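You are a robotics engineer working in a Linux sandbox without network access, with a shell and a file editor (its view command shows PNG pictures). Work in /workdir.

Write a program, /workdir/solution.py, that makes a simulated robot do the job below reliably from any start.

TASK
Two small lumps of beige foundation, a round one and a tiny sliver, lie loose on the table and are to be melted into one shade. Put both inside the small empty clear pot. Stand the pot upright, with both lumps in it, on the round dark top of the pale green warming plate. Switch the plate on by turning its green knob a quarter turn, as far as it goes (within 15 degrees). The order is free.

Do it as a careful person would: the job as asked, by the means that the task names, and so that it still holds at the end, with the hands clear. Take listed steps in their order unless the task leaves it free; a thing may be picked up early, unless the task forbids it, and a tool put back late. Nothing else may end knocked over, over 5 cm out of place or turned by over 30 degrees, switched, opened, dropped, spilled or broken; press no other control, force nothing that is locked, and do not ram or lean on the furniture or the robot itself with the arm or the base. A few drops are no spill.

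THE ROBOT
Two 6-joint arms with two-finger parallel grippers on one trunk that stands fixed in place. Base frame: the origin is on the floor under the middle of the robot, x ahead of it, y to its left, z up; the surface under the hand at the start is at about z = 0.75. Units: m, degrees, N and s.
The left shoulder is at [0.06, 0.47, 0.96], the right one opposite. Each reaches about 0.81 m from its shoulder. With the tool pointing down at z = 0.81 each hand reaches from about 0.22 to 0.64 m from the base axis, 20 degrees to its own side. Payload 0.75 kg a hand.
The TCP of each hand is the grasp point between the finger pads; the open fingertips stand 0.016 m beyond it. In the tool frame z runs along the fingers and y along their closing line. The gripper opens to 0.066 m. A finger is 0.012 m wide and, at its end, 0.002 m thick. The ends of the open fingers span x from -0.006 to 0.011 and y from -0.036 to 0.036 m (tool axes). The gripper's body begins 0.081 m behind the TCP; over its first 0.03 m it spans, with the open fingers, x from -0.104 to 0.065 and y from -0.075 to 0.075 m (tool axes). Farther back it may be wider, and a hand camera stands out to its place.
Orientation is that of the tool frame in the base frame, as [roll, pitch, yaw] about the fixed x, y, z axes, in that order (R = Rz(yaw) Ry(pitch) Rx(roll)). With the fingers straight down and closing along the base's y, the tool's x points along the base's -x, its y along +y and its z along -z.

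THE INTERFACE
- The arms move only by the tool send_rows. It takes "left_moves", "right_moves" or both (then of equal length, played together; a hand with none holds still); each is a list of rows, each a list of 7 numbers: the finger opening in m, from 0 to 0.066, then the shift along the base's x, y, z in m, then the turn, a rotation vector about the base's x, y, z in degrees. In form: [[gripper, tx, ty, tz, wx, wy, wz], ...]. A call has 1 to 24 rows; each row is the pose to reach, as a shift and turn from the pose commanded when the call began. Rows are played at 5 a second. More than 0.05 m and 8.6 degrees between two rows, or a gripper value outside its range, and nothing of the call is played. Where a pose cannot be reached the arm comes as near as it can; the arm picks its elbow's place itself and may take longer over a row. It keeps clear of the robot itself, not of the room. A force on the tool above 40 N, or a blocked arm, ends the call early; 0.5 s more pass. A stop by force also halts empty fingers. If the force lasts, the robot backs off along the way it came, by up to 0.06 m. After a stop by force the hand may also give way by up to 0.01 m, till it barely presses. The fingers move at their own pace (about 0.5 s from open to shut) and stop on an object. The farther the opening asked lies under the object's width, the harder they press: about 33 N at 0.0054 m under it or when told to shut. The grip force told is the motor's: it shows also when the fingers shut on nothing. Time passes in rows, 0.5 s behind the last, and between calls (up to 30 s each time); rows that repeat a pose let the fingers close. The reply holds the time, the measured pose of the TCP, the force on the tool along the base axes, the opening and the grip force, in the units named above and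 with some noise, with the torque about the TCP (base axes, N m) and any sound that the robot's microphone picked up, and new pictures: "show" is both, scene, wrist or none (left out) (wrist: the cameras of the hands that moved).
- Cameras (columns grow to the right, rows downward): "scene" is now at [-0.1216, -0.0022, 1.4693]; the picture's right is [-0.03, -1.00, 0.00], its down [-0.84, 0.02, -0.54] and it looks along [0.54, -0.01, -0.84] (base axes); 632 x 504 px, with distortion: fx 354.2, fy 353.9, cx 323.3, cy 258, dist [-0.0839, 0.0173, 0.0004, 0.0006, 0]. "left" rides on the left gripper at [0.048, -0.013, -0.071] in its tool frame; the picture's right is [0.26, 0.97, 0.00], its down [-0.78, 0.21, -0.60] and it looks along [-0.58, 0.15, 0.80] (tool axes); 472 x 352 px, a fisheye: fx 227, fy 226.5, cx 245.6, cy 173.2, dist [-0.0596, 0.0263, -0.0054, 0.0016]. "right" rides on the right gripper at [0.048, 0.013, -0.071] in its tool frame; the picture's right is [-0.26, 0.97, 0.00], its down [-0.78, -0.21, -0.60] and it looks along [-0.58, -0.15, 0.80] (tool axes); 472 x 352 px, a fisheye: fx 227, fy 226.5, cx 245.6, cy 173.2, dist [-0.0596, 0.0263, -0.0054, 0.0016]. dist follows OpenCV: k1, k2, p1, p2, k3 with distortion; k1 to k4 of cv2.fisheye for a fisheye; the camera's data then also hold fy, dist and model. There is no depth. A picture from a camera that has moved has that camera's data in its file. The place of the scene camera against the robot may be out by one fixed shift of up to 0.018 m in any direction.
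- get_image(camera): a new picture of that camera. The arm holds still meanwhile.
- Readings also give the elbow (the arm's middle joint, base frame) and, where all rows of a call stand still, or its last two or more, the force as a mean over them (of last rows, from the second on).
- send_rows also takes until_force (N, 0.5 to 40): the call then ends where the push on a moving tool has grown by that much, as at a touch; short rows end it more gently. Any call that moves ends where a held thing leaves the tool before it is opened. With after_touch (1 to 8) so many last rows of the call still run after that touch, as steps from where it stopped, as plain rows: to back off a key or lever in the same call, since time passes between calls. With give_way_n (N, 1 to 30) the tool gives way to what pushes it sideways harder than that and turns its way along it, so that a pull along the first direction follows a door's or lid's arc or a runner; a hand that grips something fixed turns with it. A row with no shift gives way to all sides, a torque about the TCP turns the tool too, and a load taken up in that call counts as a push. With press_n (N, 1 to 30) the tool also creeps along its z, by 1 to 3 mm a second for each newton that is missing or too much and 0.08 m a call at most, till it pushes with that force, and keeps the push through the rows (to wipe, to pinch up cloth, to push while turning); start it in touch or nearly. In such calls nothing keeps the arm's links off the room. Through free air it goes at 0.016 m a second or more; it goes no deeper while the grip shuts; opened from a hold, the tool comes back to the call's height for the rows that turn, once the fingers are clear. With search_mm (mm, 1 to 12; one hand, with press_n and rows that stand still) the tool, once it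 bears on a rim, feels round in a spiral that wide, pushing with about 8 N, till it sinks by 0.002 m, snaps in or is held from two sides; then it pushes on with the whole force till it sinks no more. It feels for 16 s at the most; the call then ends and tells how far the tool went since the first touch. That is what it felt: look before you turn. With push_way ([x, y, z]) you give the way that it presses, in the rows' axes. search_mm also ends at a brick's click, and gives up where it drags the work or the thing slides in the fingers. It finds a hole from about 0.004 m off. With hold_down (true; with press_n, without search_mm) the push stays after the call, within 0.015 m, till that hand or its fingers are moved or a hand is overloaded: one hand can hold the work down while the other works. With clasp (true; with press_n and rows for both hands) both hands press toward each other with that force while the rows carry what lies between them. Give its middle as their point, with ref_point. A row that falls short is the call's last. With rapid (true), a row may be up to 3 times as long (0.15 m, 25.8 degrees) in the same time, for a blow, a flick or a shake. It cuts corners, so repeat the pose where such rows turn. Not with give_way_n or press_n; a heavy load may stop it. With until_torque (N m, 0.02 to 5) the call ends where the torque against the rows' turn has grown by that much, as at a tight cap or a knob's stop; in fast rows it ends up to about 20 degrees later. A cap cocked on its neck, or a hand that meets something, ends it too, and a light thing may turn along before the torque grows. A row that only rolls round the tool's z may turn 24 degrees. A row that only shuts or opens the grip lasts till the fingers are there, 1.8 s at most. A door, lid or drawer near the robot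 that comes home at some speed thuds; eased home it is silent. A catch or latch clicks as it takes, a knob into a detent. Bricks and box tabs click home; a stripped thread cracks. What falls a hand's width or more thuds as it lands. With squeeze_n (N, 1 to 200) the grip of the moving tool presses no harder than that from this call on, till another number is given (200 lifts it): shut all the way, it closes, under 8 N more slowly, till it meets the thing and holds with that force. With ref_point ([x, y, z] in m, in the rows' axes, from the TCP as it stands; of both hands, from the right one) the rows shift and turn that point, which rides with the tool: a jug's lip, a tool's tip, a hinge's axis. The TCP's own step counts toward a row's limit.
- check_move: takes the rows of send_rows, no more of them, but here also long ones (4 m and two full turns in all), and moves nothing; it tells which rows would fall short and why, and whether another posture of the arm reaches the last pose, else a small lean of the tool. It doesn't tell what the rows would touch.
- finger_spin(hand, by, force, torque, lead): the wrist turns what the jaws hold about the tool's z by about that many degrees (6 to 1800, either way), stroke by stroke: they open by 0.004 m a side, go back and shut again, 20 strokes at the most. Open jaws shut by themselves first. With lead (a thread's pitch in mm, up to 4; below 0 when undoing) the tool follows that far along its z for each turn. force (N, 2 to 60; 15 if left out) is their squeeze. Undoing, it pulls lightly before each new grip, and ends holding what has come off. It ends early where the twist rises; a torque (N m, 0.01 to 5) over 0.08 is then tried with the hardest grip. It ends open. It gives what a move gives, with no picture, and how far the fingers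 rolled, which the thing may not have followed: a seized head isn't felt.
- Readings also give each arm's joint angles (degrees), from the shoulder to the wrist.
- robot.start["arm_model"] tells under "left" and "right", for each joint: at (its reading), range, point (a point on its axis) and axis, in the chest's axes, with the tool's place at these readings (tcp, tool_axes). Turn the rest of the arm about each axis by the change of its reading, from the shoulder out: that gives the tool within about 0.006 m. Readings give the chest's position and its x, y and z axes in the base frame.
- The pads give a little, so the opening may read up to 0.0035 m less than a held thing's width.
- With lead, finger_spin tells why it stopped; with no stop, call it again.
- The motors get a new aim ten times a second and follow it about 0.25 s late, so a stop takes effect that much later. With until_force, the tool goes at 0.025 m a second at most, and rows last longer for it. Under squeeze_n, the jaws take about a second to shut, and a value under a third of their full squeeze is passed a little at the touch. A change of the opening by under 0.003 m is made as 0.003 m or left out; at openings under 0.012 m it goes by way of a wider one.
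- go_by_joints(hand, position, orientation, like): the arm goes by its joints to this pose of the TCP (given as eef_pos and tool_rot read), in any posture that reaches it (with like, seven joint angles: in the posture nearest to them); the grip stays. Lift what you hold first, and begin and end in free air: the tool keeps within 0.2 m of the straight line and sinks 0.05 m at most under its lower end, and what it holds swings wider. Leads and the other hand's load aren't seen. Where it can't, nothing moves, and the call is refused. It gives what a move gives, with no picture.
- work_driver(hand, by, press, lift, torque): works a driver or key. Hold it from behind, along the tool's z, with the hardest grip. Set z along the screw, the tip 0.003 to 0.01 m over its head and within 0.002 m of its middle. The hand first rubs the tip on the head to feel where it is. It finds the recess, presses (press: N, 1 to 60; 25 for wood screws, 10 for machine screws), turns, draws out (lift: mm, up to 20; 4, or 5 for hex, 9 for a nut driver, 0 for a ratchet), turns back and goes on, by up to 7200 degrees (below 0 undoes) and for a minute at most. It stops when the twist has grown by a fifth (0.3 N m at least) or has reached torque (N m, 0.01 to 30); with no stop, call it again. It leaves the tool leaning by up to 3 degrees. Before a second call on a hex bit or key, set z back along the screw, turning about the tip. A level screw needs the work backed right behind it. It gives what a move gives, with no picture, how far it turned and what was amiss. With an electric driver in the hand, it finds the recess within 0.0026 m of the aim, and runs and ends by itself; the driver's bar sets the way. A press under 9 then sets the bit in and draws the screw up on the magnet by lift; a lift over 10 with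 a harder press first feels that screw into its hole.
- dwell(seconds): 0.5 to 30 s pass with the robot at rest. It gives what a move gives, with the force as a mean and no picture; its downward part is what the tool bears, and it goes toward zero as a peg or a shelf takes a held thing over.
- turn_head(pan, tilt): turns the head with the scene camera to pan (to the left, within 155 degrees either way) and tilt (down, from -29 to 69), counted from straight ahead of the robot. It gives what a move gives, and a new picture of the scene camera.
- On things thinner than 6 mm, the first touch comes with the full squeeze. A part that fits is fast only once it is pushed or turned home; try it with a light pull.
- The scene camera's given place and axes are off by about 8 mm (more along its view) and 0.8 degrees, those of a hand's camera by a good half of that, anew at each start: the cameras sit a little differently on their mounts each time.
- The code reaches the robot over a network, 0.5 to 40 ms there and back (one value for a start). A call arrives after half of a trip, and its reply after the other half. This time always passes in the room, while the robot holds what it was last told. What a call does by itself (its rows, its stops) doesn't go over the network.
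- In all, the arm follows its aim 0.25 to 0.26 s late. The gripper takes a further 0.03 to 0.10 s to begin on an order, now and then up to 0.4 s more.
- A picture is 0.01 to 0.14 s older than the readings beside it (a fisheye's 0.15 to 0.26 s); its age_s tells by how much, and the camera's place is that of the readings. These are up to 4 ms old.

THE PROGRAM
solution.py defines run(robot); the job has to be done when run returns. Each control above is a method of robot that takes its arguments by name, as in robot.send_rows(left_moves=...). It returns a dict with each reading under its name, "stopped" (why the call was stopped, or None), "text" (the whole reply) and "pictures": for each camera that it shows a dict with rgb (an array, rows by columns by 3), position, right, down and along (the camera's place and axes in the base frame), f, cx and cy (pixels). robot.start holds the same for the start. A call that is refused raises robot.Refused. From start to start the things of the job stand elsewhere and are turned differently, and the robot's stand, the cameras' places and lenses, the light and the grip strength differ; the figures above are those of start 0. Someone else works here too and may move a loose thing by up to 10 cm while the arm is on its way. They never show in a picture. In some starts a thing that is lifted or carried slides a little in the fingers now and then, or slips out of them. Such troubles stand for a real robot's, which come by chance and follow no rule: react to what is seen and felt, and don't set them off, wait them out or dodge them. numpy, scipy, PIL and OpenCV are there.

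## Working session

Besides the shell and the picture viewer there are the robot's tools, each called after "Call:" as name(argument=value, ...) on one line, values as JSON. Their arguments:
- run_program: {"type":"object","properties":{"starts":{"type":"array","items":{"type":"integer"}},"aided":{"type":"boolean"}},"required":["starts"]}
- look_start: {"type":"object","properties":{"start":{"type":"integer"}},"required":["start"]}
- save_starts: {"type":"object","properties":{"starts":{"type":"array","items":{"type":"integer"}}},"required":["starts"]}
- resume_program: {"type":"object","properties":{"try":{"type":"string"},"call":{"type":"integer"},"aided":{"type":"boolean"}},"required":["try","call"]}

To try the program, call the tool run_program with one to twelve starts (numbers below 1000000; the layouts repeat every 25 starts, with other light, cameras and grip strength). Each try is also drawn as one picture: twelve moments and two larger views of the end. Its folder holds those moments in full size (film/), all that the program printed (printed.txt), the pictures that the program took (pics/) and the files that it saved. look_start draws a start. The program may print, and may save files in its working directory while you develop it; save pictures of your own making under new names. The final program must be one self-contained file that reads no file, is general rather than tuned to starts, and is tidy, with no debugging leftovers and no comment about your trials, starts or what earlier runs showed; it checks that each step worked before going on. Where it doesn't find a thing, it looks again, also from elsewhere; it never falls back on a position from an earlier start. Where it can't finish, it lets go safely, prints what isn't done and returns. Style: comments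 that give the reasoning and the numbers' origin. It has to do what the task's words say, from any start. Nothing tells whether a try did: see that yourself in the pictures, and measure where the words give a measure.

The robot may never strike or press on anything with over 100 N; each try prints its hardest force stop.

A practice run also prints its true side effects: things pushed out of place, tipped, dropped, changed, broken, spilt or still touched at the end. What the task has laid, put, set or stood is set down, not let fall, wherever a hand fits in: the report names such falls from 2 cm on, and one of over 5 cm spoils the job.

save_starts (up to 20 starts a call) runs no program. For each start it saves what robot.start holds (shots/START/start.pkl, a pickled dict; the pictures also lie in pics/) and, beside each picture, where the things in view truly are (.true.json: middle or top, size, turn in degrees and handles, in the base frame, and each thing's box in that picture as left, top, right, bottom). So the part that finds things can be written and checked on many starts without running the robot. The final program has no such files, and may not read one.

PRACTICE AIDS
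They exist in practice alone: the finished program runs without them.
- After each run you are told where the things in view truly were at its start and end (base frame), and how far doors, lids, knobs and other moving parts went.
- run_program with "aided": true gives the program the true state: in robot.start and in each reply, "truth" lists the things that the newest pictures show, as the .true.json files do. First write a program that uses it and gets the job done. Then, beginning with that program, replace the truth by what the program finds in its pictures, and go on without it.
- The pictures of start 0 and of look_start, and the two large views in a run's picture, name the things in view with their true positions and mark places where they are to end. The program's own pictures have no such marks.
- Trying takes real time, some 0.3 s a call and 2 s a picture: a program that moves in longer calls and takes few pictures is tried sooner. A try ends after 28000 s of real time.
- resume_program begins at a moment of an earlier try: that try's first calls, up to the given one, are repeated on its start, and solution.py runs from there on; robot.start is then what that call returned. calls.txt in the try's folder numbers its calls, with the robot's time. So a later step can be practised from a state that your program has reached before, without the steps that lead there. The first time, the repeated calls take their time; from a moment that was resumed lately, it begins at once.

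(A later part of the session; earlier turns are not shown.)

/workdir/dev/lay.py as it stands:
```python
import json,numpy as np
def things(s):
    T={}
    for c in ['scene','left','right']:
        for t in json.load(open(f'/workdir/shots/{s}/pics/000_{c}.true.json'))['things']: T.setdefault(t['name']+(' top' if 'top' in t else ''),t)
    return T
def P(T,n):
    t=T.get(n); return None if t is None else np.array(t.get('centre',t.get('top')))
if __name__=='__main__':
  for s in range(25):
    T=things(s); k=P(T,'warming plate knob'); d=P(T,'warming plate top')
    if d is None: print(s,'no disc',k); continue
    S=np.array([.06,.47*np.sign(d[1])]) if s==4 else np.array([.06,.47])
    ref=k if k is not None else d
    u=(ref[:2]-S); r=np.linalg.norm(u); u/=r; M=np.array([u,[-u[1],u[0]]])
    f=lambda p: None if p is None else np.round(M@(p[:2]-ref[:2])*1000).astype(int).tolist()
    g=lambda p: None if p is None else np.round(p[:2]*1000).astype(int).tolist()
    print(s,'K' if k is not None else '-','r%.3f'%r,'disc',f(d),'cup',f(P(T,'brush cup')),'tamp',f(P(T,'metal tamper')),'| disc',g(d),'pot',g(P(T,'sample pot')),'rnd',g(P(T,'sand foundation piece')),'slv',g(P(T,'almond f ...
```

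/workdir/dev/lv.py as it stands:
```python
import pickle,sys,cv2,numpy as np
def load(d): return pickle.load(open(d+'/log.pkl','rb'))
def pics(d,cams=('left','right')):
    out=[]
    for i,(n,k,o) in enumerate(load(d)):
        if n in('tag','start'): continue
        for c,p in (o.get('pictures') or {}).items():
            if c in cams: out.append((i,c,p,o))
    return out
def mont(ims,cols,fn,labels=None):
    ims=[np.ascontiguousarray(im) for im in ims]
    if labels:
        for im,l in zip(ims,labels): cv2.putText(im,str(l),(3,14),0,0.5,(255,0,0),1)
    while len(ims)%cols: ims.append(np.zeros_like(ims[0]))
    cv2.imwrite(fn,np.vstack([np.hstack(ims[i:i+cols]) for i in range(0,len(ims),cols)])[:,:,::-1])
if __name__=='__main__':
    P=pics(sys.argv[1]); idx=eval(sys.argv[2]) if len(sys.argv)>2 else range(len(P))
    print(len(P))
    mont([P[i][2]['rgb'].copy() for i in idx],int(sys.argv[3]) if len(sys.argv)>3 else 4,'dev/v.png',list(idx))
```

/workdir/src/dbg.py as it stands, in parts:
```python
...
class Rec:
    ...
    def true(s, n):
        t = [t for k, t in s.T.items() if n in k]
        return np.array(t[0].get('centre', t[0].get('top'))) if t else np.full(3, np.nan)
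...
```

```bash
cd /workdir && cat dev/cv.py dev/calls.py; cat dev/ds.py; python3 dev/lay.py
```

```text
"""cv.py RUN calls [cols] [crop]: pictures by call number"""
import sys,pickle,cv2,numpy as np
sys.path.insert(0,'/workdir/dev')
from lv import mont
L=[e for e in pickle.load(open(sys.argv[1]+'/log.pkl','rb')) if e[0]!='tag']
ims=[];lab=[]
for i in eval(sys.argv[2]):
    while not L[i][2].get('pictures'): i+=1
    c,p=list(L[i][2]['pictures'].items())[0]; im=p['rgb']
    if c=='scene': im=cv2.resize(im[140:340,140:408],(472,352),interpolation=cv2.INTER_CUBIC)
    if len(sys.argv)>4: im=cv2.resize(im[50:200,170:330],None,fx=2,fy=2,interpolation=cv2.INTER_CUBIC)
    ims.append(im.copy()); lab.append(i)
mont(ims,int(sys.argv[3]) if len(sys.argv)>3 else 4,'dev/v.png',lab)
import sys,pickle,numpy as np
L=[e for e in pickle.load(open(sys.argv[1]+'/log.pkl','rb')) if e[0]!='tag']
for i in range(int(sys.argv[2]),int(sys.argv[3])+1):
    n,k,o=L[i]
    if n!='send_rows': print(i,n); continue
    h='left' if 'left_moves' in k else 'right'; r=np.array(k[h+'_moves'])
    print(i,len(r),np.round(r[-1,1:4]*1000,1).tolist(),np.round(np.array(o[h+'_eef_pos'])*1000,1).tolist(),o[h+'_contact_force'],np.array(o[h+'_joint angles'])[[0,1,3,4,5,6]].tolist(),o[h+'_finger_gap'],o[h+'_grasp_force'],o['stopped'] or '')
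import sys,json,pickle,glob,os,numpy as np
sys.path.insert(0,'/workdir/dev')
from lv import mont
np.set_printoptions(precision=2,suppress=True,linewidth=190)
def key(t): return t['name']+(' top' if 'top' in t else '')
def pos(t): return np.array(t.get('centre',t.get('top')))
def scenes(runs='runs/00[789]*',shots='shots/*'):
    out=[]
    for d in sorted(glob.glob(shots),key=lambda d:int(d.split('/')[1])):
        st=pickle.load(open(d+'/start.pkl','rb')); T={key(t):pos(t) for t in json.load(open(d+'/pics/000_scene.true.json'))['things']}
        out.append((d[6:],st['pictures']['scene'],T))
    for d in sorted(glob.glob(runs)):
        for n,k,o in pickle.load(open(d+'/log.pkl','rb')):
            if n=='turn_head': out.append((d[5:8]+':'+d[14:],o['pictures']['scene'],{key(t):pos(t) for t in o.get('truth') or []}))
    return out
def wrists(runs):
    out=[]
    for d in sorted(glob.glob(runs)):
        L=pickle.load(open(d+'/log.pkl','rb')); c=-1
        for i,(n,k,o) in enumerate(L):
            if n!='tag': c+=1
            if n=='get_image' and k['camera']!='scene':
                p=dict(o['pictures'][k['camera']])
                if i+1<len(L) and L[i+1][0]=='tag' and L[i+1][2][0]=='view':
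                    t=L[i+1][2]; p.update(position=t[1],right=t[2][:,0],down=t[2][:,1],along=t[2][:,2],tcp=t[3],tool=t[4],gap=t[5])
                out.append(('%s:%s:%d'%(d[5:8],d[14:],c),p,{key(t):pos(t) for t in o.get('truth') or []},{key(t):t for t in o.get('truth') or []}))
    return out
0 K r0.686 disc [62, 36] cup [-11, 170] tamp [-125, -155] | disc [769, 229] pot [365, 198] rnd [289, 20] slv [269, 100]
1 K r0.626 disc [6, 72] cup None tamp None | disc [657, 249] pot [255, 152] rnd [289, 20] slv [269, 100]
2 K r0.706 disc [59, -40] cup None tamp [-135, -223] | disc [769, 179] pot [318, 127] rnd [288, -30] slv [269, 50]
3 K r0.747 disc [48, -53] cup None tamp [-163, -217] | disc [819, 229] pot [263, 76] rnd [339, 20] slv [319, 100]
4 K r0.591 disc [69, -21] cup None tamp [-108, 7] | disc [662, -199] pot [432, -62] rnd [254, -154] slv [297, -84]
5 K r0.702 disc [43, 57] cup None tamp [-137, -139] | disc [768, 229] pot [286, -13] rnd [289, 20] slv [269, 100]
6 K r0.683 disc [-2, 71] cup None tamp [-102, -41] | disc [670, 160] pot [362, -21] rnd [289, 20] slv [269, 100]
7 K r0.739 disc [56, -45] cup None tamp [-153, -211] | disc [819, 229] pot [417, 127] rnd [339, 20] slv [319, 100]
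8 K r0.650 disc [5, 72] cup None tamp [-3, -80] | disc [659, 196] pot [277, -33] rnd [339, -30] slv [319, 50]
9 K r0.693 disc [54, -46] cup None tamp [-153, -216] | disc [769, 229] pot [431, 26] rnd [289, 20] slv None
10 K r0.700 disc [66, -28] cup None tamp [-126, -215] | disc [769, 179] pot [451, -31] rnd [288, -30] slv [269, 50]
11 K r0.606 disc [67, 23] cup None tamp [-37, -123] | disc [681, 209] pot [305, 172] rnd [289, 20] slv [269, 100]
12 K r0.581 disc [55, 47] cup [75, 231] tamp [-9, -103] | disc [649, 225] pot [426, 19] rnd [289, 20] slv [269, 100]
13 K r0.531 disc [26, 67] cup None tamp [11, -115] | disc [604, 334] pot [383, 228] rnd [289, 70] slv [269, 150]
14 K r0.623 disc [57, 42] cup None tamp [-33, -83] | disc [706, 251] pot [285, 199] rnd [339, 70] slv None
15 K r0.684 disc [64, -32] cup None tamp None | disc [769, 229] pot [377, 152] rnd [289, 20] slv [269, 100]
16 K r0.651 disc [40, 59] cup None tamp [-82, -125] | disc [713, 237] pot [388, 52] rnd [289, 20] slv [269, 100]
17 K r0.651 disc [61, 37] cup None tamp [-36, -95] | disc [719, 198] pot [334, 78] rnd [339, 20] slv [319, 100]
18 K r0.717 disc [29, 66] cup None tamp [-150, -132] | disc [769, 229] pot [331, 134] rnd [289, 20] slv [269, 100]
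19 K r0.652 disc [71, 6] cup None tamp [-146, -151] | disc [769, 329] pot [328, 59] rnd [289, 120] slv [269, 200]
20 K r0.534 disc [56, 45] cup None tamp [11, -99] | disc [622, 286] pot [409, 64] rnd [289, 70] slv [269, 150]
21 K r0.690 disc [58, -43] cup [-1, 98] tamp [-148, -213] | disc [769, 228] pot [305, 211] rnd [289, 20] slv None
22 K r0.700 disc [66, -28] cup [-4, 107] tamp [-126, -215] | disc [769, 179] pot [323, 193] rnd [289, -30] slv None
23 K r0.714 disc [67, 23] cup None tamp [-137, -148] | disc [818, 279] pot [337, 122] rnd [339, 70] slv [319, 150]
24 K r0.676 disc [57, -44] cup [8, 100] tamp [-160, -200] | disc [769, 279] pot [444, 78] rnd [289, 70] slv [269, 150]
```

```bash
cd /workdir && ls runs/011_start0 runs/011_start0/film | head -40; cat runs/011_start0/printed.txt | head; python3 - <<'E'
import json
t=json.load(open('shots/0/pics/000_scene.true.json'))
for x in t['things']: print({k:v for k,v in x.items() if k!='box'})
E
```

```text
runs/011_start0:
calls.txt
dbg.txt
film
film.png
log.pkl
pics
printed.txt
solution.py

runs/011_start0/film:
00_0s.png
01_16s.png
02_40s.png
03_57s.png
04_77s.png
05_100s.png
06_119s.png
07_149s.png
08_179s.png
09_212s.png
10_266s.png
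11_292s.png
{'name': 'almond foundation piece', 'centre': [0.269, 0.1, 0.753], 'corners': [[0.274, 0.101, 0.751], [0.265, 0.101, 0.753], [0.265, 0.101, 0.753], [0.274, 0.101, 0.751]], 'top_z': 0.756}
{'name': 'sample pot', 'centre': [0.365, 0.198, 0.758], 'size': [0.031, 0.031, 0.017], 'yaw': -40.0, 'tilt': 0, 'foot_top_z': [0.75, 0.767]}
{'name': 'sand foundation piece', 'centre': [0.289, 0.02, 0.756], 'corners': [[0.295, 0.025, 0.753], [0.287, 0.027, 0.756], [0.282, 0.018, 0.756], [0.291, 0.013, 0.756]], 'top_z': 0.762}
{'name': 'warming plate', 'top': [0.769, 0.229, 0.774], 'size': [0.06, 0.06], 'yaw': -108.0}
{'name': 'warming plate knob', 'centre': [0.698, 0.218, 0.779], 'handles': [[0.698, 0.218, 0.779]], 'moves': 'turns', 'axis': [0.0, 0.0, -1.0], 'pivot': [0.698, 0.218, 0.772], 'now': 0.0, 'shut_open': [0.0, 90.0]}
{'name': 'green cosmetic spatula', 'centre': [0.489, -0.067, 0.756], 'size': [0.132, 0.02, 0.009], 'yaw': 6.0, 'tilt': 0, 'foot_top_z': [0.752, 0.761]}
{'name': 'foundation brush', 'centre': [0.435, 0.203, 0.757], 'size': [0.166, 0.014, 0.014], 'yaw': 88.0, 'tilt': 0, 'foot_top_z': [0.749, 0.764]}
{'name': 'small lip brush', 'centre': [0.465, 0.191, 0.754], 'size': [0.151, 0.007, 0.007], 'yaw': 93.0, 'tilt': 0, 'foot_top_z': [0.75, 0.757]}
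{'name': 'metal tamper', 'centre': [0.525, 0.12, 0.775], 'size': [0.022, 0.022, 0.051], 'yaw': -90.0, 'tilt': 0, 'foot_top_z': [0.75, 0.801]}
{'name': 'brush cup', 'centre': [0.75, 0.38, 0.795], 'size': [0.07, 0.07, 0.09], 'yaw': -90.0, 'tilt': 0, 'foot_top_z': [0.75, 0.84]}
```

View /workdir/start0/pics/000_scene.png

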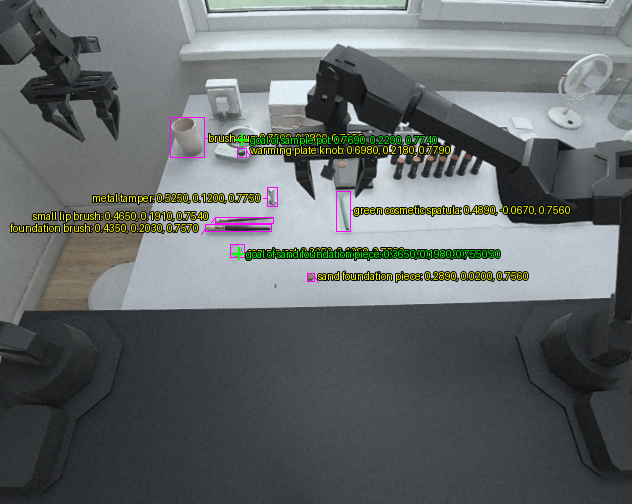

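```bash
cd /workdir && python3 dev/calls.py runs/011_start0 88 112 | cut -c1-220; cp solution.py /tmp/sol_keep.py; cat > solution.py <<'E'
import numpy as np
def run(robot):
    def row(g, z=0, y=0): return [g, 0, y, z, 0, 0, 0]
    def say(t, r):
        print(t, r['left_finger_gap'], r['left_grasp_force'], np.round(r['left_eef_pos'], 4), (r['stopped'] or '')[:70])
    def true():
        r = robot.get_image(camera='left')
        print([(t['centre'], t.get('corners'), t.get('top_z')) for t in r['truth'] if 'almond' in t['name']])
    true()
    say('pre', robot.send_rows(left_moves=[row(0.013)] * 2, squeeze_n=1))
    for i in range(4):
        say('shut', robot.send_rows(left_moves=[row(0)] * 2, squeeze_n=1))
    true()
    say('lift', robot.send_rows(left_moves=[row(0, z) for z in (.01, .02, .03, .04)]))
    for y in (1, -1, 1, -1):
        say('move', robot.send_rows(left_moves=[row(0, 0, y * k * 0.02) for k in range(1, 6)]))
    true()
    say('dwell', robot.dwell(seconds=20))
    say('move', robot.send_rows(left_moves=[row(0, 0, k * 0.002) for k in range(1, 6)]))
    true()
E
```

```text
88 1 [-0.3, 0.6, -1.5] [274.4, 102.7, 763.9] [-5.4, 8.0, 6.0] [60.3, 34.1, 100.6, -1.6, 46.9, 59.7] 0.0282 0.5 
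89 1 [-0.3, 0.6, -1.5] [274.4, 102.7, 763.9] [-3.0, 6.5, 9.0] [60.3, 34.2, 100.6, -1.6, 47.0, 59.7] 0.0282 0.1 
90 1 [2.7, -3.7, 9.4] [274.4, 102.6, 763.9] [-1.8, 1.8, 1.0] [60.3, 34.2, 100.6, -1.6, 47.0, 59.7] 0.0282 0.0 
91 get_image
92 6 [-0.2, -2.2, 1.2] [274.7, 100.8, 764.3] [2.8, -6.0, -1.3] [60.4, 34.1, 100.6, -1.7, 46.3, 60.3] 0.0282 0.0 
93 4 [-0.0, 0.1, 0.1] [275.2, 100.3, 765.5] [0.2, -0.5, -1.7] [60.4, 33.9, 100.6, -1.7, 46.4, 60.1] 0.0282 0.0 
94 4 [0.0, -0.0, 0.0] [274.3, 102.2, 764.6] [-4.6, 8.8, -1.4] [60.4, 33.9, 100.9, -1.7, 46.3, 60.0] 0.0282 0.1 
95 4 [0.1, -0.3, 0.2] [274.7, 100.3, 765.4] [-1.7, 0.4, 0.8] [60.4, 33.9, 100.6, -1.5, 46.4, 59.8] 0.0282 0.0 
96 3 [0.0, 0.0, 0.0] [274.9, 100.5, 765.7] [-3.3, 5.9, -0.4] [60.4, 33.9, 100.6, -1.6, 46.6, 59.8] 0.0016 2.4 
97 3 [0.0, 0.0, 0.0] [275.0, 100.3, 765.8] [-2.6, 5.7, -1.3] [60.4, 33.9, 100.5, -1.6, 46.6, 59.8] 0.0014 2.3 
98 8 [0.0, 0.5, 29.0] [275.1, 100.3, 794.6] [2.5, -3.2, -0.7] [60.4, 30.3, 100.2, -1.6, 50.3, 60.1] 0.0014 2.6 
99 get_image
100 7 [-0.0, 0.3, 15.1] [274.4, 101.8, 809.1] [-4.7, 5.5, -1.2] [60.4, 28.4, 100.1, -1.6, 52.7, 60.0] 0.0014 2.2 
101 16 [106.7, 86.5, 0.1] [380.2, 186.2, 809.2] [2.5, -2.3, 0.7] [42.2, 28.6, 99.7, -1.7, 52.7, 0.5] 0.0014 2.5 
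102 get_image
103 8 [-11.4, 9.5, -16.6] [369.3, 195.6, 793.7] [3.0, -3.1, -1.2] [42.2, 28.4, 103.9, -1.7, 48.7, 0.5] 0.0014 2.2 
104 9 [-0.2, -0.1, -17.3] [369.5, 195.3, 776.5] [6.9, -6.5, -0.5] [42.2, 30.5, 104.4, -1.7, 45.7, 0.5] 0.0014 2.2 
105 4 [-0.2, 0.2, -0.1] [368.7, 196.2, 776.5] [-1.4, 1.0, -1.3] [42.2, 30.5, 104.5, -1.7, 46.0, 0.5] 0.0014 1.8 
106 get_image
107 3 [0.0, 0.0, 0.0] [369.0, 195.9, 776.4] [6.7, -6.3, 0.5] [42.2, 30.5, 104.5, -1.7, 45.8, 0.5] 0.0088 0.1 
108 get_image
109 dwell
110 get_image
111 7 [0.0, 0.3, 28.3] [368.5, 196.2, 804.4] [2.5, -2.6, 0.3] [42.2, 26.9, 104.0, -1.5, 50.1, 0.2] 0.0088 0.0 
112 get_image
```

Call:
resume_program(try="011_start0", call=95, aided=true)

```text
start 0: the program ran to its end; ended at 188 s after 16 calls; force stops 0; side effects: piece is still touched; picture: runs/012_start0/film.png
truly, at the start (base frame, m): almond foundation piece middle [0.269, 0.1, 0.753]; sample pot middle [0.365, 0.198, 0.758], turned -40.0 degrees; sand foundation piece middle [0.289, 0.02, 0.756]; warming plate top [0.769, 0.229, 0.774], turned -108.0 degrees; warming plate knob middle [0.698, 0.218, 0.779], turned to 0.0 degrees (shut 0.0, open 90.0); green cosmetic spatula middle [0.489, -0.067, 0.756], turned 6.0 degrees; foundation brush middle [0.435, 0.203, 0.757], turned 88.0 degrees; small lip brush middle [0.465, 0.191, 0.754], turned 93.0 degrees; metal tamper middle [0.525, 0.12, 0.775], turned -90.0 degrees; brush cup middle [0.75, 0.38, 0.795], turned -90.0 degrees
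truly, at the end (base frame, m): almond foundation piece middle [0.269, 0.109, 0.789]; sand foundation piece middle [0.289, 0.02, 0.756]; warming plate top [0.768, 0.225, 0.774], turned -110.0 degrees; warming plate knob middle [0.697, 0.217, 0.779], turned to 90.0 degrees (shut 0.0, open 90.0); foundation brush middle [0.435, 0.203, 0.757], turned 88.0 degrees; small lip brush middle [0.465, 0.191, 0.754], turned 93.0 degrees; metal tamper middle [0.525, 0.12, 0.775], turned -90.0 degrees; green cosmetic spatula middle [0.489, -0.067, 0.756], turned 6.0 degrees; palette lid middle [0.64, -0.1, 0.762], turned to -0.0 degrees (shut 0.0, open 175.0); black makeup palette middle [0.64, -0.1, 0.756], turned -89.0 degrees; sand cream pan middle [0.662, -0.073, 0.756], turned -90.0 degrees; cocoa foundation stick middle [0.63, -0.456, 0.784], turned 90.0 degrees; chestnut foundation stick middle [0.627, -0.415, 0.784], turned 90.0 degrees; amber foundation stick middle [0.623, -0.379, 0.784], turned 90.0 degrees
truly, parts that move: warming plate knob turns from 0 (shut) to 90 (open) degrees: 0 at the start, 0 to 90 on the way, 90 at the end; palette lid turns from 0 (shut) to 175 (open) degrees: -0 at the start, -0 to -0 on the way, -0 at the end; sand foundation slides from 0 (shut) to 15 (open) mm: -0 at the start, -0 to -0 on the way, -0 at the end; almond foundation slides from 0 (shut) to 15 (open) mm: -0 at the start, -0 to -0 on the way, -0 at the end; top organiser drawer slides from 0 (shut) to 90 (open) mm: 0 at the start, 0 to 0 on the way, 0 at the end; middle organiser drawer slides from 0 (shut) to 90 (open) mm: 0 at the start, 0 to 0 on the way, 0 at the end; bottom organiser drawer slides from 0 (shut) to 90 (open) mm: 0 at the start, 0 to 0 on the way, 0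 at the end
[([0.269, 0.1, 0.753], [[0.274, 0.101, 0.751], [0.265, 0.101, 0.753], [0.265, 0.101, 0.753], [0.274, 0.101, 0.751]], 0.756)]
pre 0.0122 0.0 [0.2748 0.1005 0.7657] 
shut 0.0016 2.7 [0.2747 0.1007 0.7658] 
shut 0.0014 2.3 [0.2748 0.1006 0.7659] 
shut 0.0014 2.7 [0.2748 0.1004 0.766 ] 
shut 0.0014 2.8 [0.2749 0.1003 0.766 ] 
[([0.27, 0.1, 0.753], [[0.275, 0.1, 0.751], [0.264, 0.1, 0.753], [0.264, 0.1, 0.753], [0.275, 0.1, 0.751]], 0.757)]
lift 0.0014 2.7 [0.2721 0.1053 0.7936] 
move 0.0014 2.0 [0.2726 0.1982 0.8023] 
move 0.0014 2.2 [0.2747 0.103  0.8091] 
move 0.0014 2.3 [0.2737 0.1975 0.8031] 
move 0.0014 3.1 [0.2762 0.1022 0.8089] 
[([0.271, 0.102, 0.796], [[0.276, 0.102, 0.794], [0.265, 0.102, 0.796], [0.265, 0.102, 0.796], [0.276, 0.102, 0.794]], 0.8)]
dwell 0.0014 2.5 [0.2756 0.0998 0.8084] 
move 0.0014 2.0 [0.2743 0.1091 0.8021] 
[([0.269, 0.109, 0.789], [[0.274, 0.109, 0.787], [0.263, 0.109, 0.789], [0.263, 0.109, 0.789], [0.274, 0.109, 0.787]], 0.793)]
```

```bash
cd /workdir && cat > solution.py <<'E'
import numpy as np
def run(robot):
    def row(g, z=0, y=0): return [g, 0, y, z, 0, 0, 0]
    def say(t, r):
        print(t, r['left_finger_gap'], r['left_grasp_force'], np.round(r['left_eef_pos'], 4), (r['stopped'] or '')[:70])
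    def true():
        r = robot.get_image(camera='left')
        print([(t['centre'], t.get('corners'), t.get('top_z')) for t in r['truth'] if 'almond foundation p' in t['name'] or 'pot' in t['name']])
    print(robot.start['text'][:200], robot.start['text'][-300:], list(robot.start))
    true()
    for i in range(2):
        say('shut', robot.send_rows(left_moves=[row(0)] * 2, squeeze_n=1))
    true()
E
```

```text
(no output)
```

Call:
resume_program(try="011_start12", call=98, aided=true)

```text
start 12: the program ran to its end; ended at 157 s after 4 calls; force stops 0; side effects: piece is still touched; picture: runs/013_start12/film.png
truly, at the start (base frame, m): almond foundation piece middle [0.269, 0.1, 0.753]; sample pot middle [0.426, 0.019, 0.758], turned 76.0 degrees; sand foundation piece middle [0.289, 0.02, 0.756]; warming plate top [0.649, 0.225, 0.774], turned -103.0 degrees; warming plate knob middle [0.579, 0.208, 0.779], turned to 0.0 degrees (shut 0.0, open 90.0); foundation brush middle [0.435, 0.203, 0.757], turned 88.0 degrees; small lip brush middle [0.465, 0.191, 0.754], turned 93.0 degrees; metal tamper middle [0.525, 0.12, 0.775], turned -90.0 degrees; warming plate middle [0.636, 0.228, 0.762], turned -103.0 degrees; green cosmetic spatula middle [0.489, -0.067, 0.756], turned 6.0 degrees; brush cup middle [0.75, 0.38, 0.795], turned -90.0 degrees; warming plate cord middle [0.798, 0.263, 0.757]
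truly, at the end (base frame, m): almond foundation piece middle [0.434, 0.007, 0.795]; sample pot middle [0.388, 0.109, 0.758], turned 73.0 degrees; sand foundation piece middle [0.289, 0.02, 0.756]; warming plate knob middle [0.581, 0.201, 0.779], turned to 90.0 degrees (shut 0.0, open 90.0); green cosmetic spatula middle [0.489, -0.067, 0.756], turned 6.0 degrees; metal tamper middle [0.525, 0.12, 0.775], turned -90.0 degrees; small lip brush middle [0.465, 0.191, 0.754], turned 93.0 degrees; foundation brush middle [0.435, 0.203, 0.757], turned 88.0 degrees; palette lid middle [0.64, -0.1, 0.762], turned to -0.0 degrees (shut 0.0, open 175.0); black makeup palette middle [0.64, -0.1, 0.756], turned -89.0 degrees; white work board middle [0.57, -0.245, 0.751], turned -88.0 degrees; sand foundation stick middle [0.613, -0.227, 0.784], turned 90.0 degrees; warming plate middle [0.636, 0.224, 0.762], turned -99.0 degrees; almond foundation stick middle [0.616, -0.27, 0.784], turned 90.0 degrees; sand stick cap middle [0.672, -0.227, 0.781], turned 90.0 degrees; almond stick cap middle [0.674, -0.27, 0.781], turned 90.0 degrees
truly, parts that move: warming plate knob turns from 0 (shut) to 90 (open) degrees: 0 at the start, 0 to 90 on the way, 90 at the end; palette lid turns from 0 (shut) to 175 (open) degrees: -0 at the start, -0 to -0 on the way, -0 at the end; top organiser drawer slides from 0 (shut) to 90 (open) mm: 0 at the start, 0 to 0 on the way, 0 at the end; middle organiser drawer slides from 0 (shut) to 90 (open) mm: 0 at the start, 0 to 0 on the way, 0 at the end; bottom organiser drawer slides from 0 (shut) to 90 (open) mm: 0 at the start, 0 to 0 on the way, 0 at the end
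clock: 155.4
left_eef_pos: [0.4343, 0.0042, 0.8122]
left_tool_rot: [-178.6, 13.6, 131.5]
left_contact_force: [10.1, -12.6, 0.5]
left_moment: [0.37, 0.22, 0.01]
left_finger_gap: 0.0021
left_grasp_force 1]
left joints allow a turn about the tool's z of: [170.0, -170.0]
chest position: [-0.0, 0.0001, 0.96]
chest axes: [[1.0, 0.0, 0.0], [0.0, 1.0, 0.0], [0.0, 0.0, 1.0]]
head pan, tilt: [-0.1, 50.0]
stopped in row 13 (left hand): the held thing left the tool; the commanded pose is now the measured one ['stopped', 'text', 'clock', 'left_eef_pos', 'left_tool_rot', 'left_contact_force', 'left_moment', 'left_finger_gap', 'left_grasp_force', 'left_joint angles', 'left_elbow', 'right_eef_pos', 'right_tool_rot', 'right_contact_force', 'right_moment', 'right_finger_gap', 'right_grasp_force', 'right_joint angles', 'right_elbow', "left joints allow a turn about the tool's z of", 'chest position', 'chest axes', 'head pan, tilt', 'stopped in row 13 (left hand)', 'truth', 'pictures', 'arm_model']
[([0.435, 0.007, 0.795], [[0.438, 0.002, 0.794], [0.432, 0.011, 0.794], [0.432, 0.011, 0.794], [0.438, 0.002, 0.794]], 0.798), ([0.388, 0.109, 0.758], None, None)]
shut 0.0021 0.7 [0.4343 0.0043 0.812 ] 
shut 0.0021 1.1 [0.4342 0.0044 0.8118] 
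[([0.434, 0.007, 0.795], [[0.438, 0.003, 0.794], [0.431, 0.011, 0.794], [0.431, 0.011, 0.794], [0.438, 0.003, 0.794]], 0.798), ([0.388, 0.109, 0.758], None, None)]
```

Call:
resume_program(try="011_start3", call=125, aided=true)

```text
start 3: the program ran to its end; ended at 202 s after 4 calls; force stops 0; side effects: piece is still touched; picture: runs/014_start3/film.png
truly, at the start (base frame, m): almond foundation piece middle [0.319, 0.1, 0.753]; sample pot middle [0.263, 0.076, 0.758], turned -145.0 degrees; sand foundation piece middle [0.339, 0.02, 0.756]; warming plate top [0.819, 0.229, 0.774], turned -179.0 degrees; warming plate knob middle [0.785, 0.292, 0.779], turned to 0.0 degrees (shut 0.0, open 90.0); foundation brush middle [0.485, 0.203, 0.757], turned 88.0 degrees; green cosmetic spatula middle [0.539, -0.067, 0.756], turned 6.0 degrees; small lip brush middle [0.516, 0.19, 0.754], turned 93.0 degrees; metal tamper middle [0.575, 0.12, 0.775], turned -90.0 degrees; palette lid middle [0.69, -0.1, 0.762], turned to -0.0 degrees (shut 0.0, open 175.0); white work board middle [0.62, -0.245, 0.751], turned -88.0 degrees; black makeup palette middle [0.69, -0.1, 0.756], turned -89.0 degrees; sand foundation stick middle [0.663, -0.228, 0.784], turned 90.0 degrees; sand cream pan middle [0.712, -0.073, 0.756], turned -90.0 degrees
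truly, at the end (base frame, m): almond foundation piece middle [0.319, 0.1, 0.753]; sample pot middle [0.263, 0.076, 0.758], turned -145.0 degrees; sand foundation piece middle [0.339, 0.02, 0.756]; warming plate top [0.778, 0.247, 0.774], turned -173.0 degrees; warming plate knob middle [0.739, 0.307, 0.779], turned to 90.0 degrees (shut 0.0, open 90.0); foundation brush middle [0.485, 0.203, 0.757], turned 88.0 degrees; small lip brush middle [0.516, 0.19, 0.754], turned 93.0 degrees; metal tamper middle [0.575, 0.12, 0.775], turned -90.0 degrees; green cosmetic spatula middle [0.539, -0.067, 0.756], turned 6.0 degrees; palette lid middle [0.69, -0.1, 0.762], turned to -0.0 degrees (shut 0.0, open 175.0); black makeup palette middle [0.69, -0.1, 0.756], turned -89.0 degrees
truly, parts that move: warming plate knob turns from 0 (shut) to 90 (open) degrees: 0 at the start, 0 to 90 on the way, 90 at the end; palette lid turns from 0 (shut) to 175 (open) degrees: -0 at the start, -0 to -0 on the way, -0 at the end; top organiser drawer slides from 0 (shut) to 90 (open) mm: 0 at the start, 0 to 0 on the way, 0 at the end; middle organiser drawer slides from 0 (shut) to 90 (open) mm: 0 at the start, 0 to 0 on the way, 0 at the end; bottom organiser drawer slides from 0 (shut) to 90 (open) mm: 0 at the start, 0 to 0 on the way, 0 at the end
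clock: 200.2
left_eef_pos: [0.3241, 0.0981, 0.7655]
left_tool_rot: [177.5, 1.7, 169.8]
left_contact_force: [-1.6, 3.2, 0.6]
left_mean force: [-0.95, 1.14, 0.06]
left_moment: [-0.24, -0.22, -0.02]
left left joints allow a turn about the tool's z of: [220.0, -120.0]
chest position: [-0.0001, 0.0001, 0.9602]
chest axes: [[1.0, 0.0, 0.0], [0.0, 1.0, 0.0], [0.0, 0.0, 1.0]]
head pan, tilt: [0.1, 50.1]
stopped in row 3 (left hand): the held thing left the tool; the commanded pose is now the measured one ['stopped', 'text', 'clock', 'left_eef_pos', 'left_tool_rot', 'left_contact_force', 'left_mean force', 'left_moment', 'left_finger_gap', 'left_grasp_force', 'left_joint angles', 'left_elbow', 'right_eef_pos', 'right_tool_rot', 'right_contact_force', 'right_mean force', 'right_moment', 'right_finger_gap', 'right_grasp_force', 'right_joint angles', 'right_elbow', "left joints allow a turn about the tool's z of", 'chest position', 'chest axes', 'head pan, tilt', 'stopped in row 3 (left hand)', 'truth', 'pictures', 'arm_model']
[([0.263, 0.076, 0.758], None, None)]
shut 0.0 27.2 [0.3239 0.0979 0.7656] 
shut 0.0 25.9 [0.324  0.0979 0.7657] 
[([0.263, 0.076, 0.758], None, None)]
```

```bash
cd /workdir && cat > solution.py <<'E'
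import numpy as np
def run(robot):
    def row(g, z=0, y=0, w=0): return [g, 0, y, z, 0, 0, w]
    def say(t, r):
        print(t, r['left_finger_gap'], r['left_grasp_force'], np.round(r['left_eef_pos'], 4), (r['stopped'] or '')[:70]); return r['left_finger_gap']
    def true():
        r = robot.get_image(camera='left')
        print([(t['centre'], t.get('corners'), t.get('top_z')) for t in r['truth'] if 'almond foundation p' in t['name']])
    true()
    say('turn', robot.send_rows(left_moves=[row(0.028, 0.001, 0, -7.5 * k) for k in range(1, 13)], ref_point=[-0.004, 0, -0.016]))
    true()
    g = 0.004
    say('shut', robot.send_rows(left_moves=[row(g)] * 3, squeeze_n=1.5))
    true()
    say('lift', robot.send_rows(left_moves=[row(g, z) for z in (.01, .02)]))
    for y in (1, -1):
        w = say('move', robot.send_rows(left_moves=[row(g, 0, y * k * 0.02) for k in range(1, 4)]))
    true()
    say('open', robot.send_rows(left_moves=[row(w + 0.0065)] * 3, squeeze_n=200))
    true()
E
```

```text
(no output)
```

Call:
resume_program(try="011_start0", call=95, aided=true)

```text
start 0: the program ran to its end; ended at 163 s after 11 calls; force stops 0; side effects: piece is still touched; picture: runs/015_start0/film.png
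truly, at the start (base frame, m): almond foundation piece middle [0.269, 0.1, 0.753]; sample pot middle [0.365, 0.198, 0.758], turned -40.0 degrees; sand foundation piece middle [0.289, 0.02, 0.756]; warming plate top [0.769, 0.229, 0.774], turned -108.0 degrees; warming plate knob middle [0.698, 0.218, 0.779], turned to 0.0 degrees (shut 0.0, open 90.0); green cosmetic spatula middle [0.489, -0.067, 0.756], turned 6.0 degrees; foundation brush middle [0.435, 0.203, 0.757], turned 88.0 degrees; small lip brush middle [0.465, 0.191, 0.754], turned 93.0 degrees; metal tamper middle [0.525, 0.12, 0.775], turned -90.0 degrees; brush cup middle [0.75, 0.38, 0.795], turned -90.0 degrees
truly, at the end (base frame, m): almond foundation piece middle [0.274, 0.1, 0.777]; sample pot middle [0.365, 0.198, 0.758], turned -40.0 degrees; sand foundation piece middle [0.289, 0.02, 0.756]; warming plate top [0.768, 0.225, 0.774], turned -110.0 degrees; warming plate knob middle [0.697, 0.217, 0.779], turned to 90.0 degrees (shut 0.0, open 90.0); foundation brush middle [0.435, 0.203, 0.757], turned 88.0 degrees; small lip brush middle [0.465, 0.191, 0.754], turned 93.0 degrees; metal tamper middle [0.525, 0.12, 0.775], turned -90.0 degrees; green cosmetic spatula middle [0.489, -0.067, 0.756], turned 6.0 degrees; palette lid middle [0.64, -0.1, 0.762], turned to -0.0 degrees (shut 0.0, open 175.0); black makeup palette middle [0.64, -0.1, 0.756], turned -89.0 degrees; sand cream pan middle [0.662, -0.073, 0.756], turned -90.0 degrees; cocoa foundation stick middle [0.63, -0.456, 0.784], turned 90.0 degrees; chestnut foundation stick middle [0.627, -0.415, 0.784], turned 90.0 degrees; amber foundation stick middle [0.623, -0.379, 0.784], turned 90.0 degrees
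truly, parts that move: warming plate knob turns from 0 (shut) to 90 (open) degrees: 0 at the start, 0 to 90 on the way, 90 at the end; palette lid turns from 0 (shut) to 175 (open) degrees: -0 at the start, -0 to -0 on the way, -0 at the end
[([0.269, 0.1, 0.753], [[0.274, 0.101, 0.751], [0.265, 0.101, 0.753], [0.265, 0.101, 0.753], [0.274, 0.101, 0.751]], 0.756)]
turn 0.0282 0.1 [0.2715 0.0962 0.7654] 
[([0.269, 0.1, 0.753], [[0.274, 0.101, 0.751], [0.265, 0.101, 0.753], [0.265, 0.101, 0.753], [0.274, 0.101, 0.751]], 0.756)]
shut 0.0042 0.4 [0.2711 0.0961 0.7653] 
[([0.27, 0.099, 0.753], [[0.272, 0.101, 0.755], [0.269, 0.101, 0.752], [0.269, 0.097, 0.753], [0.271, 0.097, 0.752]], 0.757)]
lift 0.0042 0.9 [0.2693 0.0988 0.7772] 
move 0.0042 0.2 [0.2703 0.156  0.7807] 
move 0.0042 0.3 [0.2722 0.0972 0.7903] 
[([0.271, 0.101, 0.778], [[0.273, 0.102, 0.78], [0.269, 0.103, 0.777], [0.27, 0.098, 0.778], [0.272, 0.098, 0.777]], 0.782)]
open 0.011 0.0 [0.272  0.0968 0.7902] 
[([0.274, 0.1, 0.777], [[0.276, 0.097, 0.776], [0.276, 0.102, 0.775], [0.272, 0.101, 0.776], [0.274, 0.097, 0.777]], 0.781)]
```

```bash
cd /workdir && ls runs/015_start0/pics | tail -12; python3 - <<'E'
import cv2,glob,numpy as np
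fs=sorted(glob.glob('runs/015_start0/pics/*left.png'))[-5:]
ims=[cv2.resize(cv2.imread(f)[90:190,190:310],None,fx=3,fy=3,interpolation=cv2.INTER_CUBIC) for f in fs]
fs=sorted(glob.glob('runs/014_start3/pics/*left.png'))[-2:]
ims2=[cv2.resize(cv2.imread(f)[40:240,130:370],None,fx=1.5,fy=1.5,interpolation=cv2.INTER_CUBIC) for f in fs]
ims+=ims2+[ims[0]*0]
cv2.imwrite('dev/v.png',np.vstack([np.hstack(ims[:4]),np.hstack(ims[4:])]))
E
```

```text
120_left.json
120_left.png
122_left.json
122_left.png
124_left.json
124_left.png
129_left.json
129_left.png
131_left.json
131_left.png
```

View /workdir/dev/v.png

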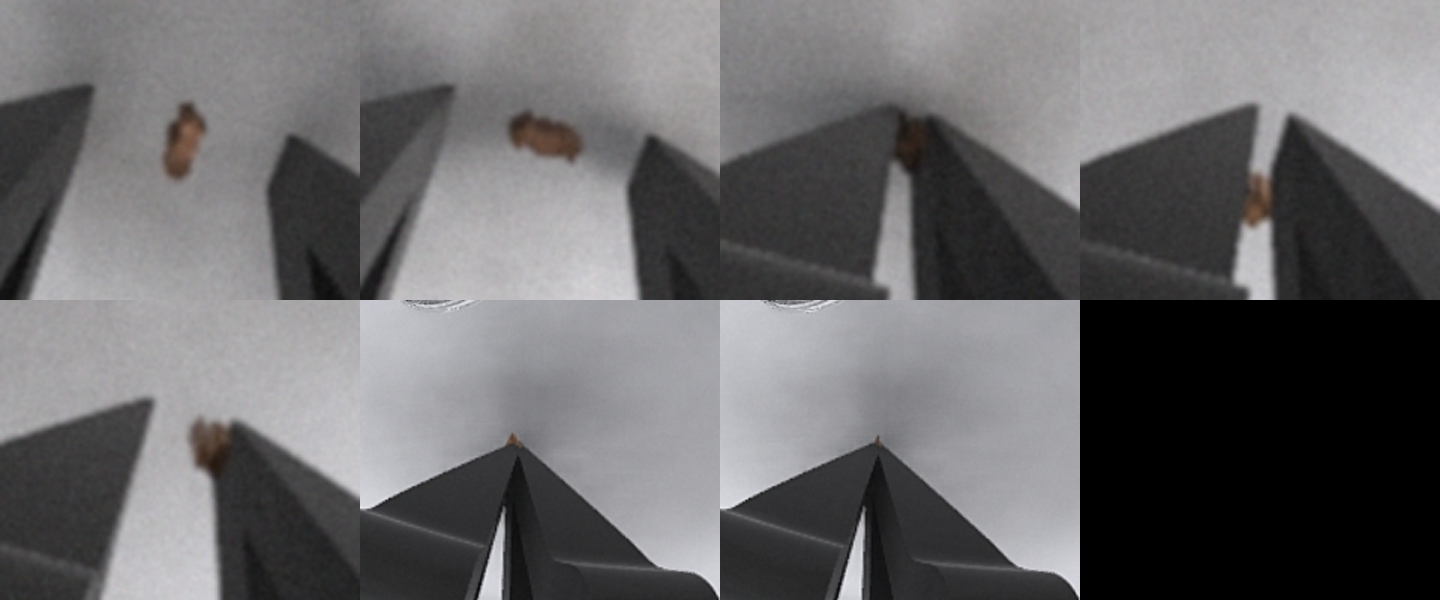

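```bash
cd /workdir && sed -i 's/g = 0.004$/g = 0.0065/' solution.py && cat >> solution.py <<'E'
    robot.dwell(seconds=3); true()
E
```

```text
(no output)
```

Call:
resume_program(try="011_start0", call=95, aided=true)

```text
start 0: the program ran to its end; ended at 167 s after 13 calls; force stops 0; side effects: piece is still touched; picture: runs/016_start0/film.png
truly, at the start (base frame, m): almond foundation piece middle [0.269, 0.1, 0.753]; sample pot middle [0.365, 0.198, 0.758], turned -40.0 degrees; sand foundation piece middle [0.289, 0.02, 0.756]; warming plate top [0.769, 0.229, 0.774], turned -108.0 degrees; warming plate knob middle [0.698, 0.218, 0.779], turned to 0.0 degrees (shut 0.0, open 90.0); green cosmetic spatula middle [0.489, -0.067, 0.756], turned 6.0 degrees; foundation brush middle [0.435, 0.203, 0.757], turned 88.0 degrees; small lip brush middle [0.465, 0.191, 0.754], turned 93.0 degrees; metal tamper middle [0.525, 0.12, 0.775], turned -90.0 degrees; brush cup middle [0.75, 0.38, 0.795], turned -90.0 degrees
truly, at the end (base frame, m): almond foundation piece middle [0.275, 0.099, 0.778]; sample pot middle [0.365, 0.198, 0.758], turned -40.0 degrees; sand foundation piece middle [0.289, 0.02, 0.756]; warming plate top [0.768, 0.225, 0.774], turned -110.0 degrees; warming plate knob middle [0.697, 0.217, 0.779], turned to 90.0 degrees (shut 0.0, open 90.0); foundation brush middle [0.435, 0.203, 0.757], turned 88.0 degrees; small lip brush middle [0.465, 0.191, 0.754], turned 93.0 degrees; metal tamper middle [0.525, 0.12, 0.775], turned -90.0 degrees; green cosmetic spatula middle [0.489, -0.067, 0.756], turned 6.0 degrees; palette lid middle [0.64, -0.1, 0.762], turned to -0.0 degrees (shut 0.0, open 175.0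); black makeup palette middle [0.64, -0.1, 0.756], turned -89.0 degrees; sand cream pan middle [0.662, -0.073, 0.756], turned -90.0 degrees; cocoa foundation stick middle [0.63, -0.456, 0.784], turned 90.0 degrees; chestnut foundation stick middle [0.627, -0.415, 0.784], turned 90.0 degrees; amber foundation stick middle [0.623, -0.379, 0.784], turned 90.0 degrees
truly, parts that move: warming plate knob turns from 0 (shut) to 90 (open) degrees: 0 at the start, 0 to 90 on the way, 90 at the end; palette lid turns from 0 (shut) to 175 (open) degrees: -0 at the start, -0 to -0 on the way, -0 at the end
[([0.269, 0.1, 0.753], [[0.274, 0.101, 0.751], [0.265, 0.101, 0.753], [0.265, 0.101, 0.753], [0.274, 0.101, 0.751]], 0.756)]
turn 0.0282 0.1 [0.2715 0.0962 0.7654] 
[([0.269, 0.1, 0.753], [[0.274, 0.101, 0.751], [0.265, 0.101, 0.753], [0.265, 0.101, 0.753], [0.274, 0.101, 0.751]], 0.756)]
shut 0.0061 0.1 [0.271  0.0961 0.7653] 
[([0.271, 0.099, 0.754], [[0.273, 0.101, 0.755], [0.269, 0.101, 0.753], [0.269, 0.098, 0.753], [0.272, 0.097, 0.753]], 0.757)]
lift 0.0061 0.2 [0.2689 0.0995 0.7766] 
move 0.0061 0.0 [0.2702 0.1557 0.7809] 
move 0.0061 0.0 [0.2716 0.0973 0.7902] 
[([0.271, 0.1, 0.778], [[0.273, 0.102, 0.776], [0.269, 0.101, 0.777], [0.27, 0.098, 0.78], [0.272, 0.097, 0.778]], 0.781)]
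open 0.0131 0.1 [0.2715 0.0967 0.7901] 
[([0.275, 0.099, 0.778], [[0.277, 0.101, 0.776], [0.273, 0.101, 0.777], [0.273, 0.097, 0.78], [0.276, 0.096, 0.778]], 0.781)]
[([0.275, 0.099, 0.778], [[0.276, 0.101, 0.776], [0.273, 0.101, 0.777], [0.273, 0.098, 0.78], [0.276, 0.096, 0.778]], 0.781)]
```

```bash
cd /workdir && cat > dev/last.py <<'E'
import cv2,glob,numpy as np,sys
fs=sorted(glob.glob(sys.argv[1]+'/pics/*left.png'))[-int(sys.argv[2]):]
ims=[cv2.resize(cv2.imread(f)[100:180,205:295],None,fx=3,fy=3,interpolation=cv2.INTER_CUBIC) for f in fs]
n=min(len(ims),5)
while len(ims)%n: ims.append(ims[0]*0)
cv2.imwrite('dev/v.png',np.vstack([np.hstack(ims[i:i+n]) for i in range(0,len(ims),n)]))
E
python3 dev/last.py runs/016_start0 5
cat > solution.py <<'E'
import numpy as np
def run(robot):
    def row(g, z=0, y=0, w=0): return [g, 0, y, z, 0, 0, w]
    def say(t, r):
        print(t, r['left_finger_gap'], r['left_grasp_force'], np.round(r['left_eef_pos'], 4), (r['stopped'] or '')[:70]); return r['left_finger_gap']
    def true():
        r = robot.get_image(camera='left')
        print([(t['centre'], np.ptp(t.get('corners'), axis=0).round(3).tolist(), t.get('top_z')) for t in r['truth'] if 'almond foundation p' in t['name']])
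    for g in (0.0062, 0.0055, 0.0048, 0.0042, 0.0036, 0.003, 0.0024):
        say('shut %.4f' % g, robot.send_rows(left_moves=[row(g)] * 3, squeeze_n=1.5))
        true()
        say('open', robot.send_rows(left_moves=[row(0.014)] * 3, squeeze_n=1.5))
        true()
E
```

```text
(no output)
```

View /workdir/dev/v.png

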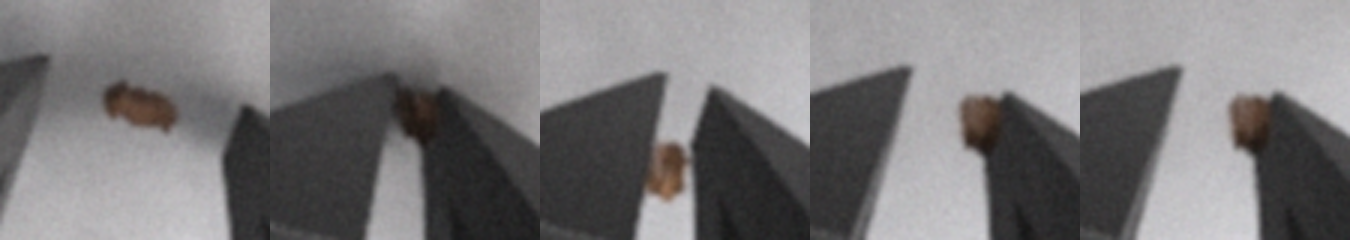

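Call:
resume_program(try="011_start0", call=95, aided=true)

```text
start 0: the program ran to its end; ended at 176 s after 28 calls; force stops 0; side effects: piece is still touched; picture: runs/017_start0/film.png
truly, at the start (base frame, m): almond foundation piece middle [0.269, 0.1, 0.753]; sample pot middle [0.365, 0.198, 0.758], turned -40.0 degrees; sand foundation piece middle [0.289, 0.02, 0.756]; warming plate top [0.769, 0.229, 0.774], turned -108.0 degrees; warming plate knob middle [0.698, 0.218, 0.779], turned to 0.0 degrees (shut 0.0, open 90.0); green cosmetic spatula middle [0.489, -0.067, 0.756], turned 6.0 degrees; foundation brush middle [0.435, 0.203, 0.757], turned 88.0 degrees; small lip brush middle [0.465, 0.191, 0.754], turned 93.0 degrees; metal tamper middle [0.525, 0.12, 0.775], turned -90.0 degrees; brush cup middle [0.75, 0.38, 0.795], turned -90.0 degrees
truly, at the end (base frame, m): almond foundation piece middle [0.269, 0.094, 0.752]; sample pot middle [0.365, 0.198, 0.758], turned -40.0 degrees; sand foundation piece middle [0.289, 0.02, 0.756]; warming plate top [0.768, 0.225, 0.774], turned -110.0 degrees; warming plate knob middle [0.697, 0.217, 0.779], turned to 90.0 degrees (shut 0.0, open 90.0); foundation brush middle [0.435, 0.203, 0.757], turned 88.0 degrees; small lip brush middle [0.465, 0.191, 0.754], turned 93.0 degrees; metal tamper middle [0.525, 0.12, 0.775], turned -90.0 degrees; green cosmetic spatula middle [0.489, -0.067, 0.756], turned 6.0 degrees; palette lid middle [0.64, -0.1, 0.762], turned to -0.0 degrees (shut 0.0, open 175.0); black makeup palette middle [0.64, -0.1, 0.756], turned -89.0 degrees; sand cream pan middle [0.662, -0.073, 0.756], turned -90.0 degrees; cocoa foundation stick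 middle [0.63, -0.456, 0.784], turned 90.0 degrees; chestnut foundation stick middle [0.627, -0.415, 0.784], turned 90.0 degrees; amber foundation stick middle [0.623, -0.379, 0.784], turned 90.0 degrees
truly, parts that move: warming plate knob turns from 0 (shut) to 90 (open) degrees: 0 at the start, 0 to 90 on the way, 90 at the end; palette lid turns from 0 (shut) to 175 (open) degrees: -0 at the start, -0 to -0 on the way, -0 at the end
shut 0.0062 0.0054 0.0 [0.2746 0.1011 0.7658] 
[([0.269, 0.101, 0.753], [0.009, 0.004, 0.002], 0.756)]
open 0.0144 0.1 [0.2747 0.1009 0.7659] 
[([0.269, 0.101, 0.753], [0.005, 0.01, 0.004], 0.756)]
shut 0.0055 0.005 0.2 [0.2747 0.101  0.7659] 
[([0.27, 0.101, 0.753], [0.006, 0.006, 0.004], 0.756)]
open 0.0141 0.0 [0.2748 0.1009 0.766 ] 
[([0.27, 0.101, 0.752], [0.007, 0.007, 0.003], 0.755)]
shut 0.0048 0.0038 0.7 [0.2747 0.1009 0.7659] 
[([0.27, 0.101, 0.752], [0.007, 0.003, 0.002], 0.756)]
open 0.0139 0.1 [0.2748 0.1009 0.766 ] 
[([0.268, 0.104, 0.753], [0.006, 0.007, 0.002], 0.756)]
shut 0.0042 0.0038 0.0 [0.2747 0.1009 0.766 ] 
[([0.27, 0.101, 0.752], [0.008, 0.005, 0.002], 0.756)]
open 0.0138 0.0 [0.2747 0.1009 0.766 ] 
[([0.268, 0.104, 0.752], [0.006, 0.007, 0.002], 0.756)]
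shut 0.0036 0.004 0.1 [0.2748 0.1009 0.766 ] 
[([0.269, 0.102, 0.753], [0.01, 0.004, 0.002], 0.757)]
open 0.0141 0.0 [0.2747 0.101  0.766 ] 
[([0.268, 0.1, 0.753], [0.009, 0.007, 0.005], 0.756)]
shut 0.0030 0.0022 0.4 [0.2747 0.1007 0.766 ] 
[([0.269, 0.099, 0.753], [0.012, 0.005, 0.008], 0.758)]
open 0.0141 0.0 [0.2748 0.1006 0.7661] 
[([0.269, 0.094, 0.752], [0.013, 0.008, 0.005], 0.755)]
shut 0.0024 0.0019 0.0 [0.2748 0.1007 0.7661] 
[([0.269, 0.1, 0.751], [0.013, 0.01, 0.002], 0.752)]
open 0.0141 0.1 [0.2749 0.1006 0.7662] 
[([0.269, 0.094, 0.752], [0.013, 0.01, 0.004], 0.754)]
```

```bash
cd /workdir && tail -3 runs/016_start0/calls.txt; cat > solution.py <<'E'
import numpy as np
def run(robot):
    def row(g, z=0, y=0, w=0, wx=0): return [g, 0, y, z, wx, 0, w]
    def go(t, rows, **k):
        r = robot.send_rows(left_moves=rows, **k)
        q = robot.get_image(camera='left')
        print(t, r['left_finger_gap'], np.round(r['left_eef_pos'], 3), (r['stopped'] or '')[:70], [(t['centre'], t.get('top_z')) for t in q['truth'] if 'almond foundation p' in t['name']])
    g = 0.013
    robot.dwell(seconds=15)
    go('wait', [row(g)])
    go('flutter', [row(g + 0.004 * (k % 2)) for k in range(12)], squeeze_n=200)
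    go('wide flutter', [row(g + 0.02 * (k % 2)) for k in range(13)], squeeze_n=200)
    go('shake', [row(g, 0.01 * (k % 2)) for k in range(13)])
    go('shake', [row(g, 0.04 * (k % 2)) for k in range(13)])
    go('shake', [row(g, 0.1 * (k % 2)) for k in range(9)], rapid=True)
E
```

```text
106 163.5 s get_image
107 167.0 s dwell
108 167.0 s get_image
```

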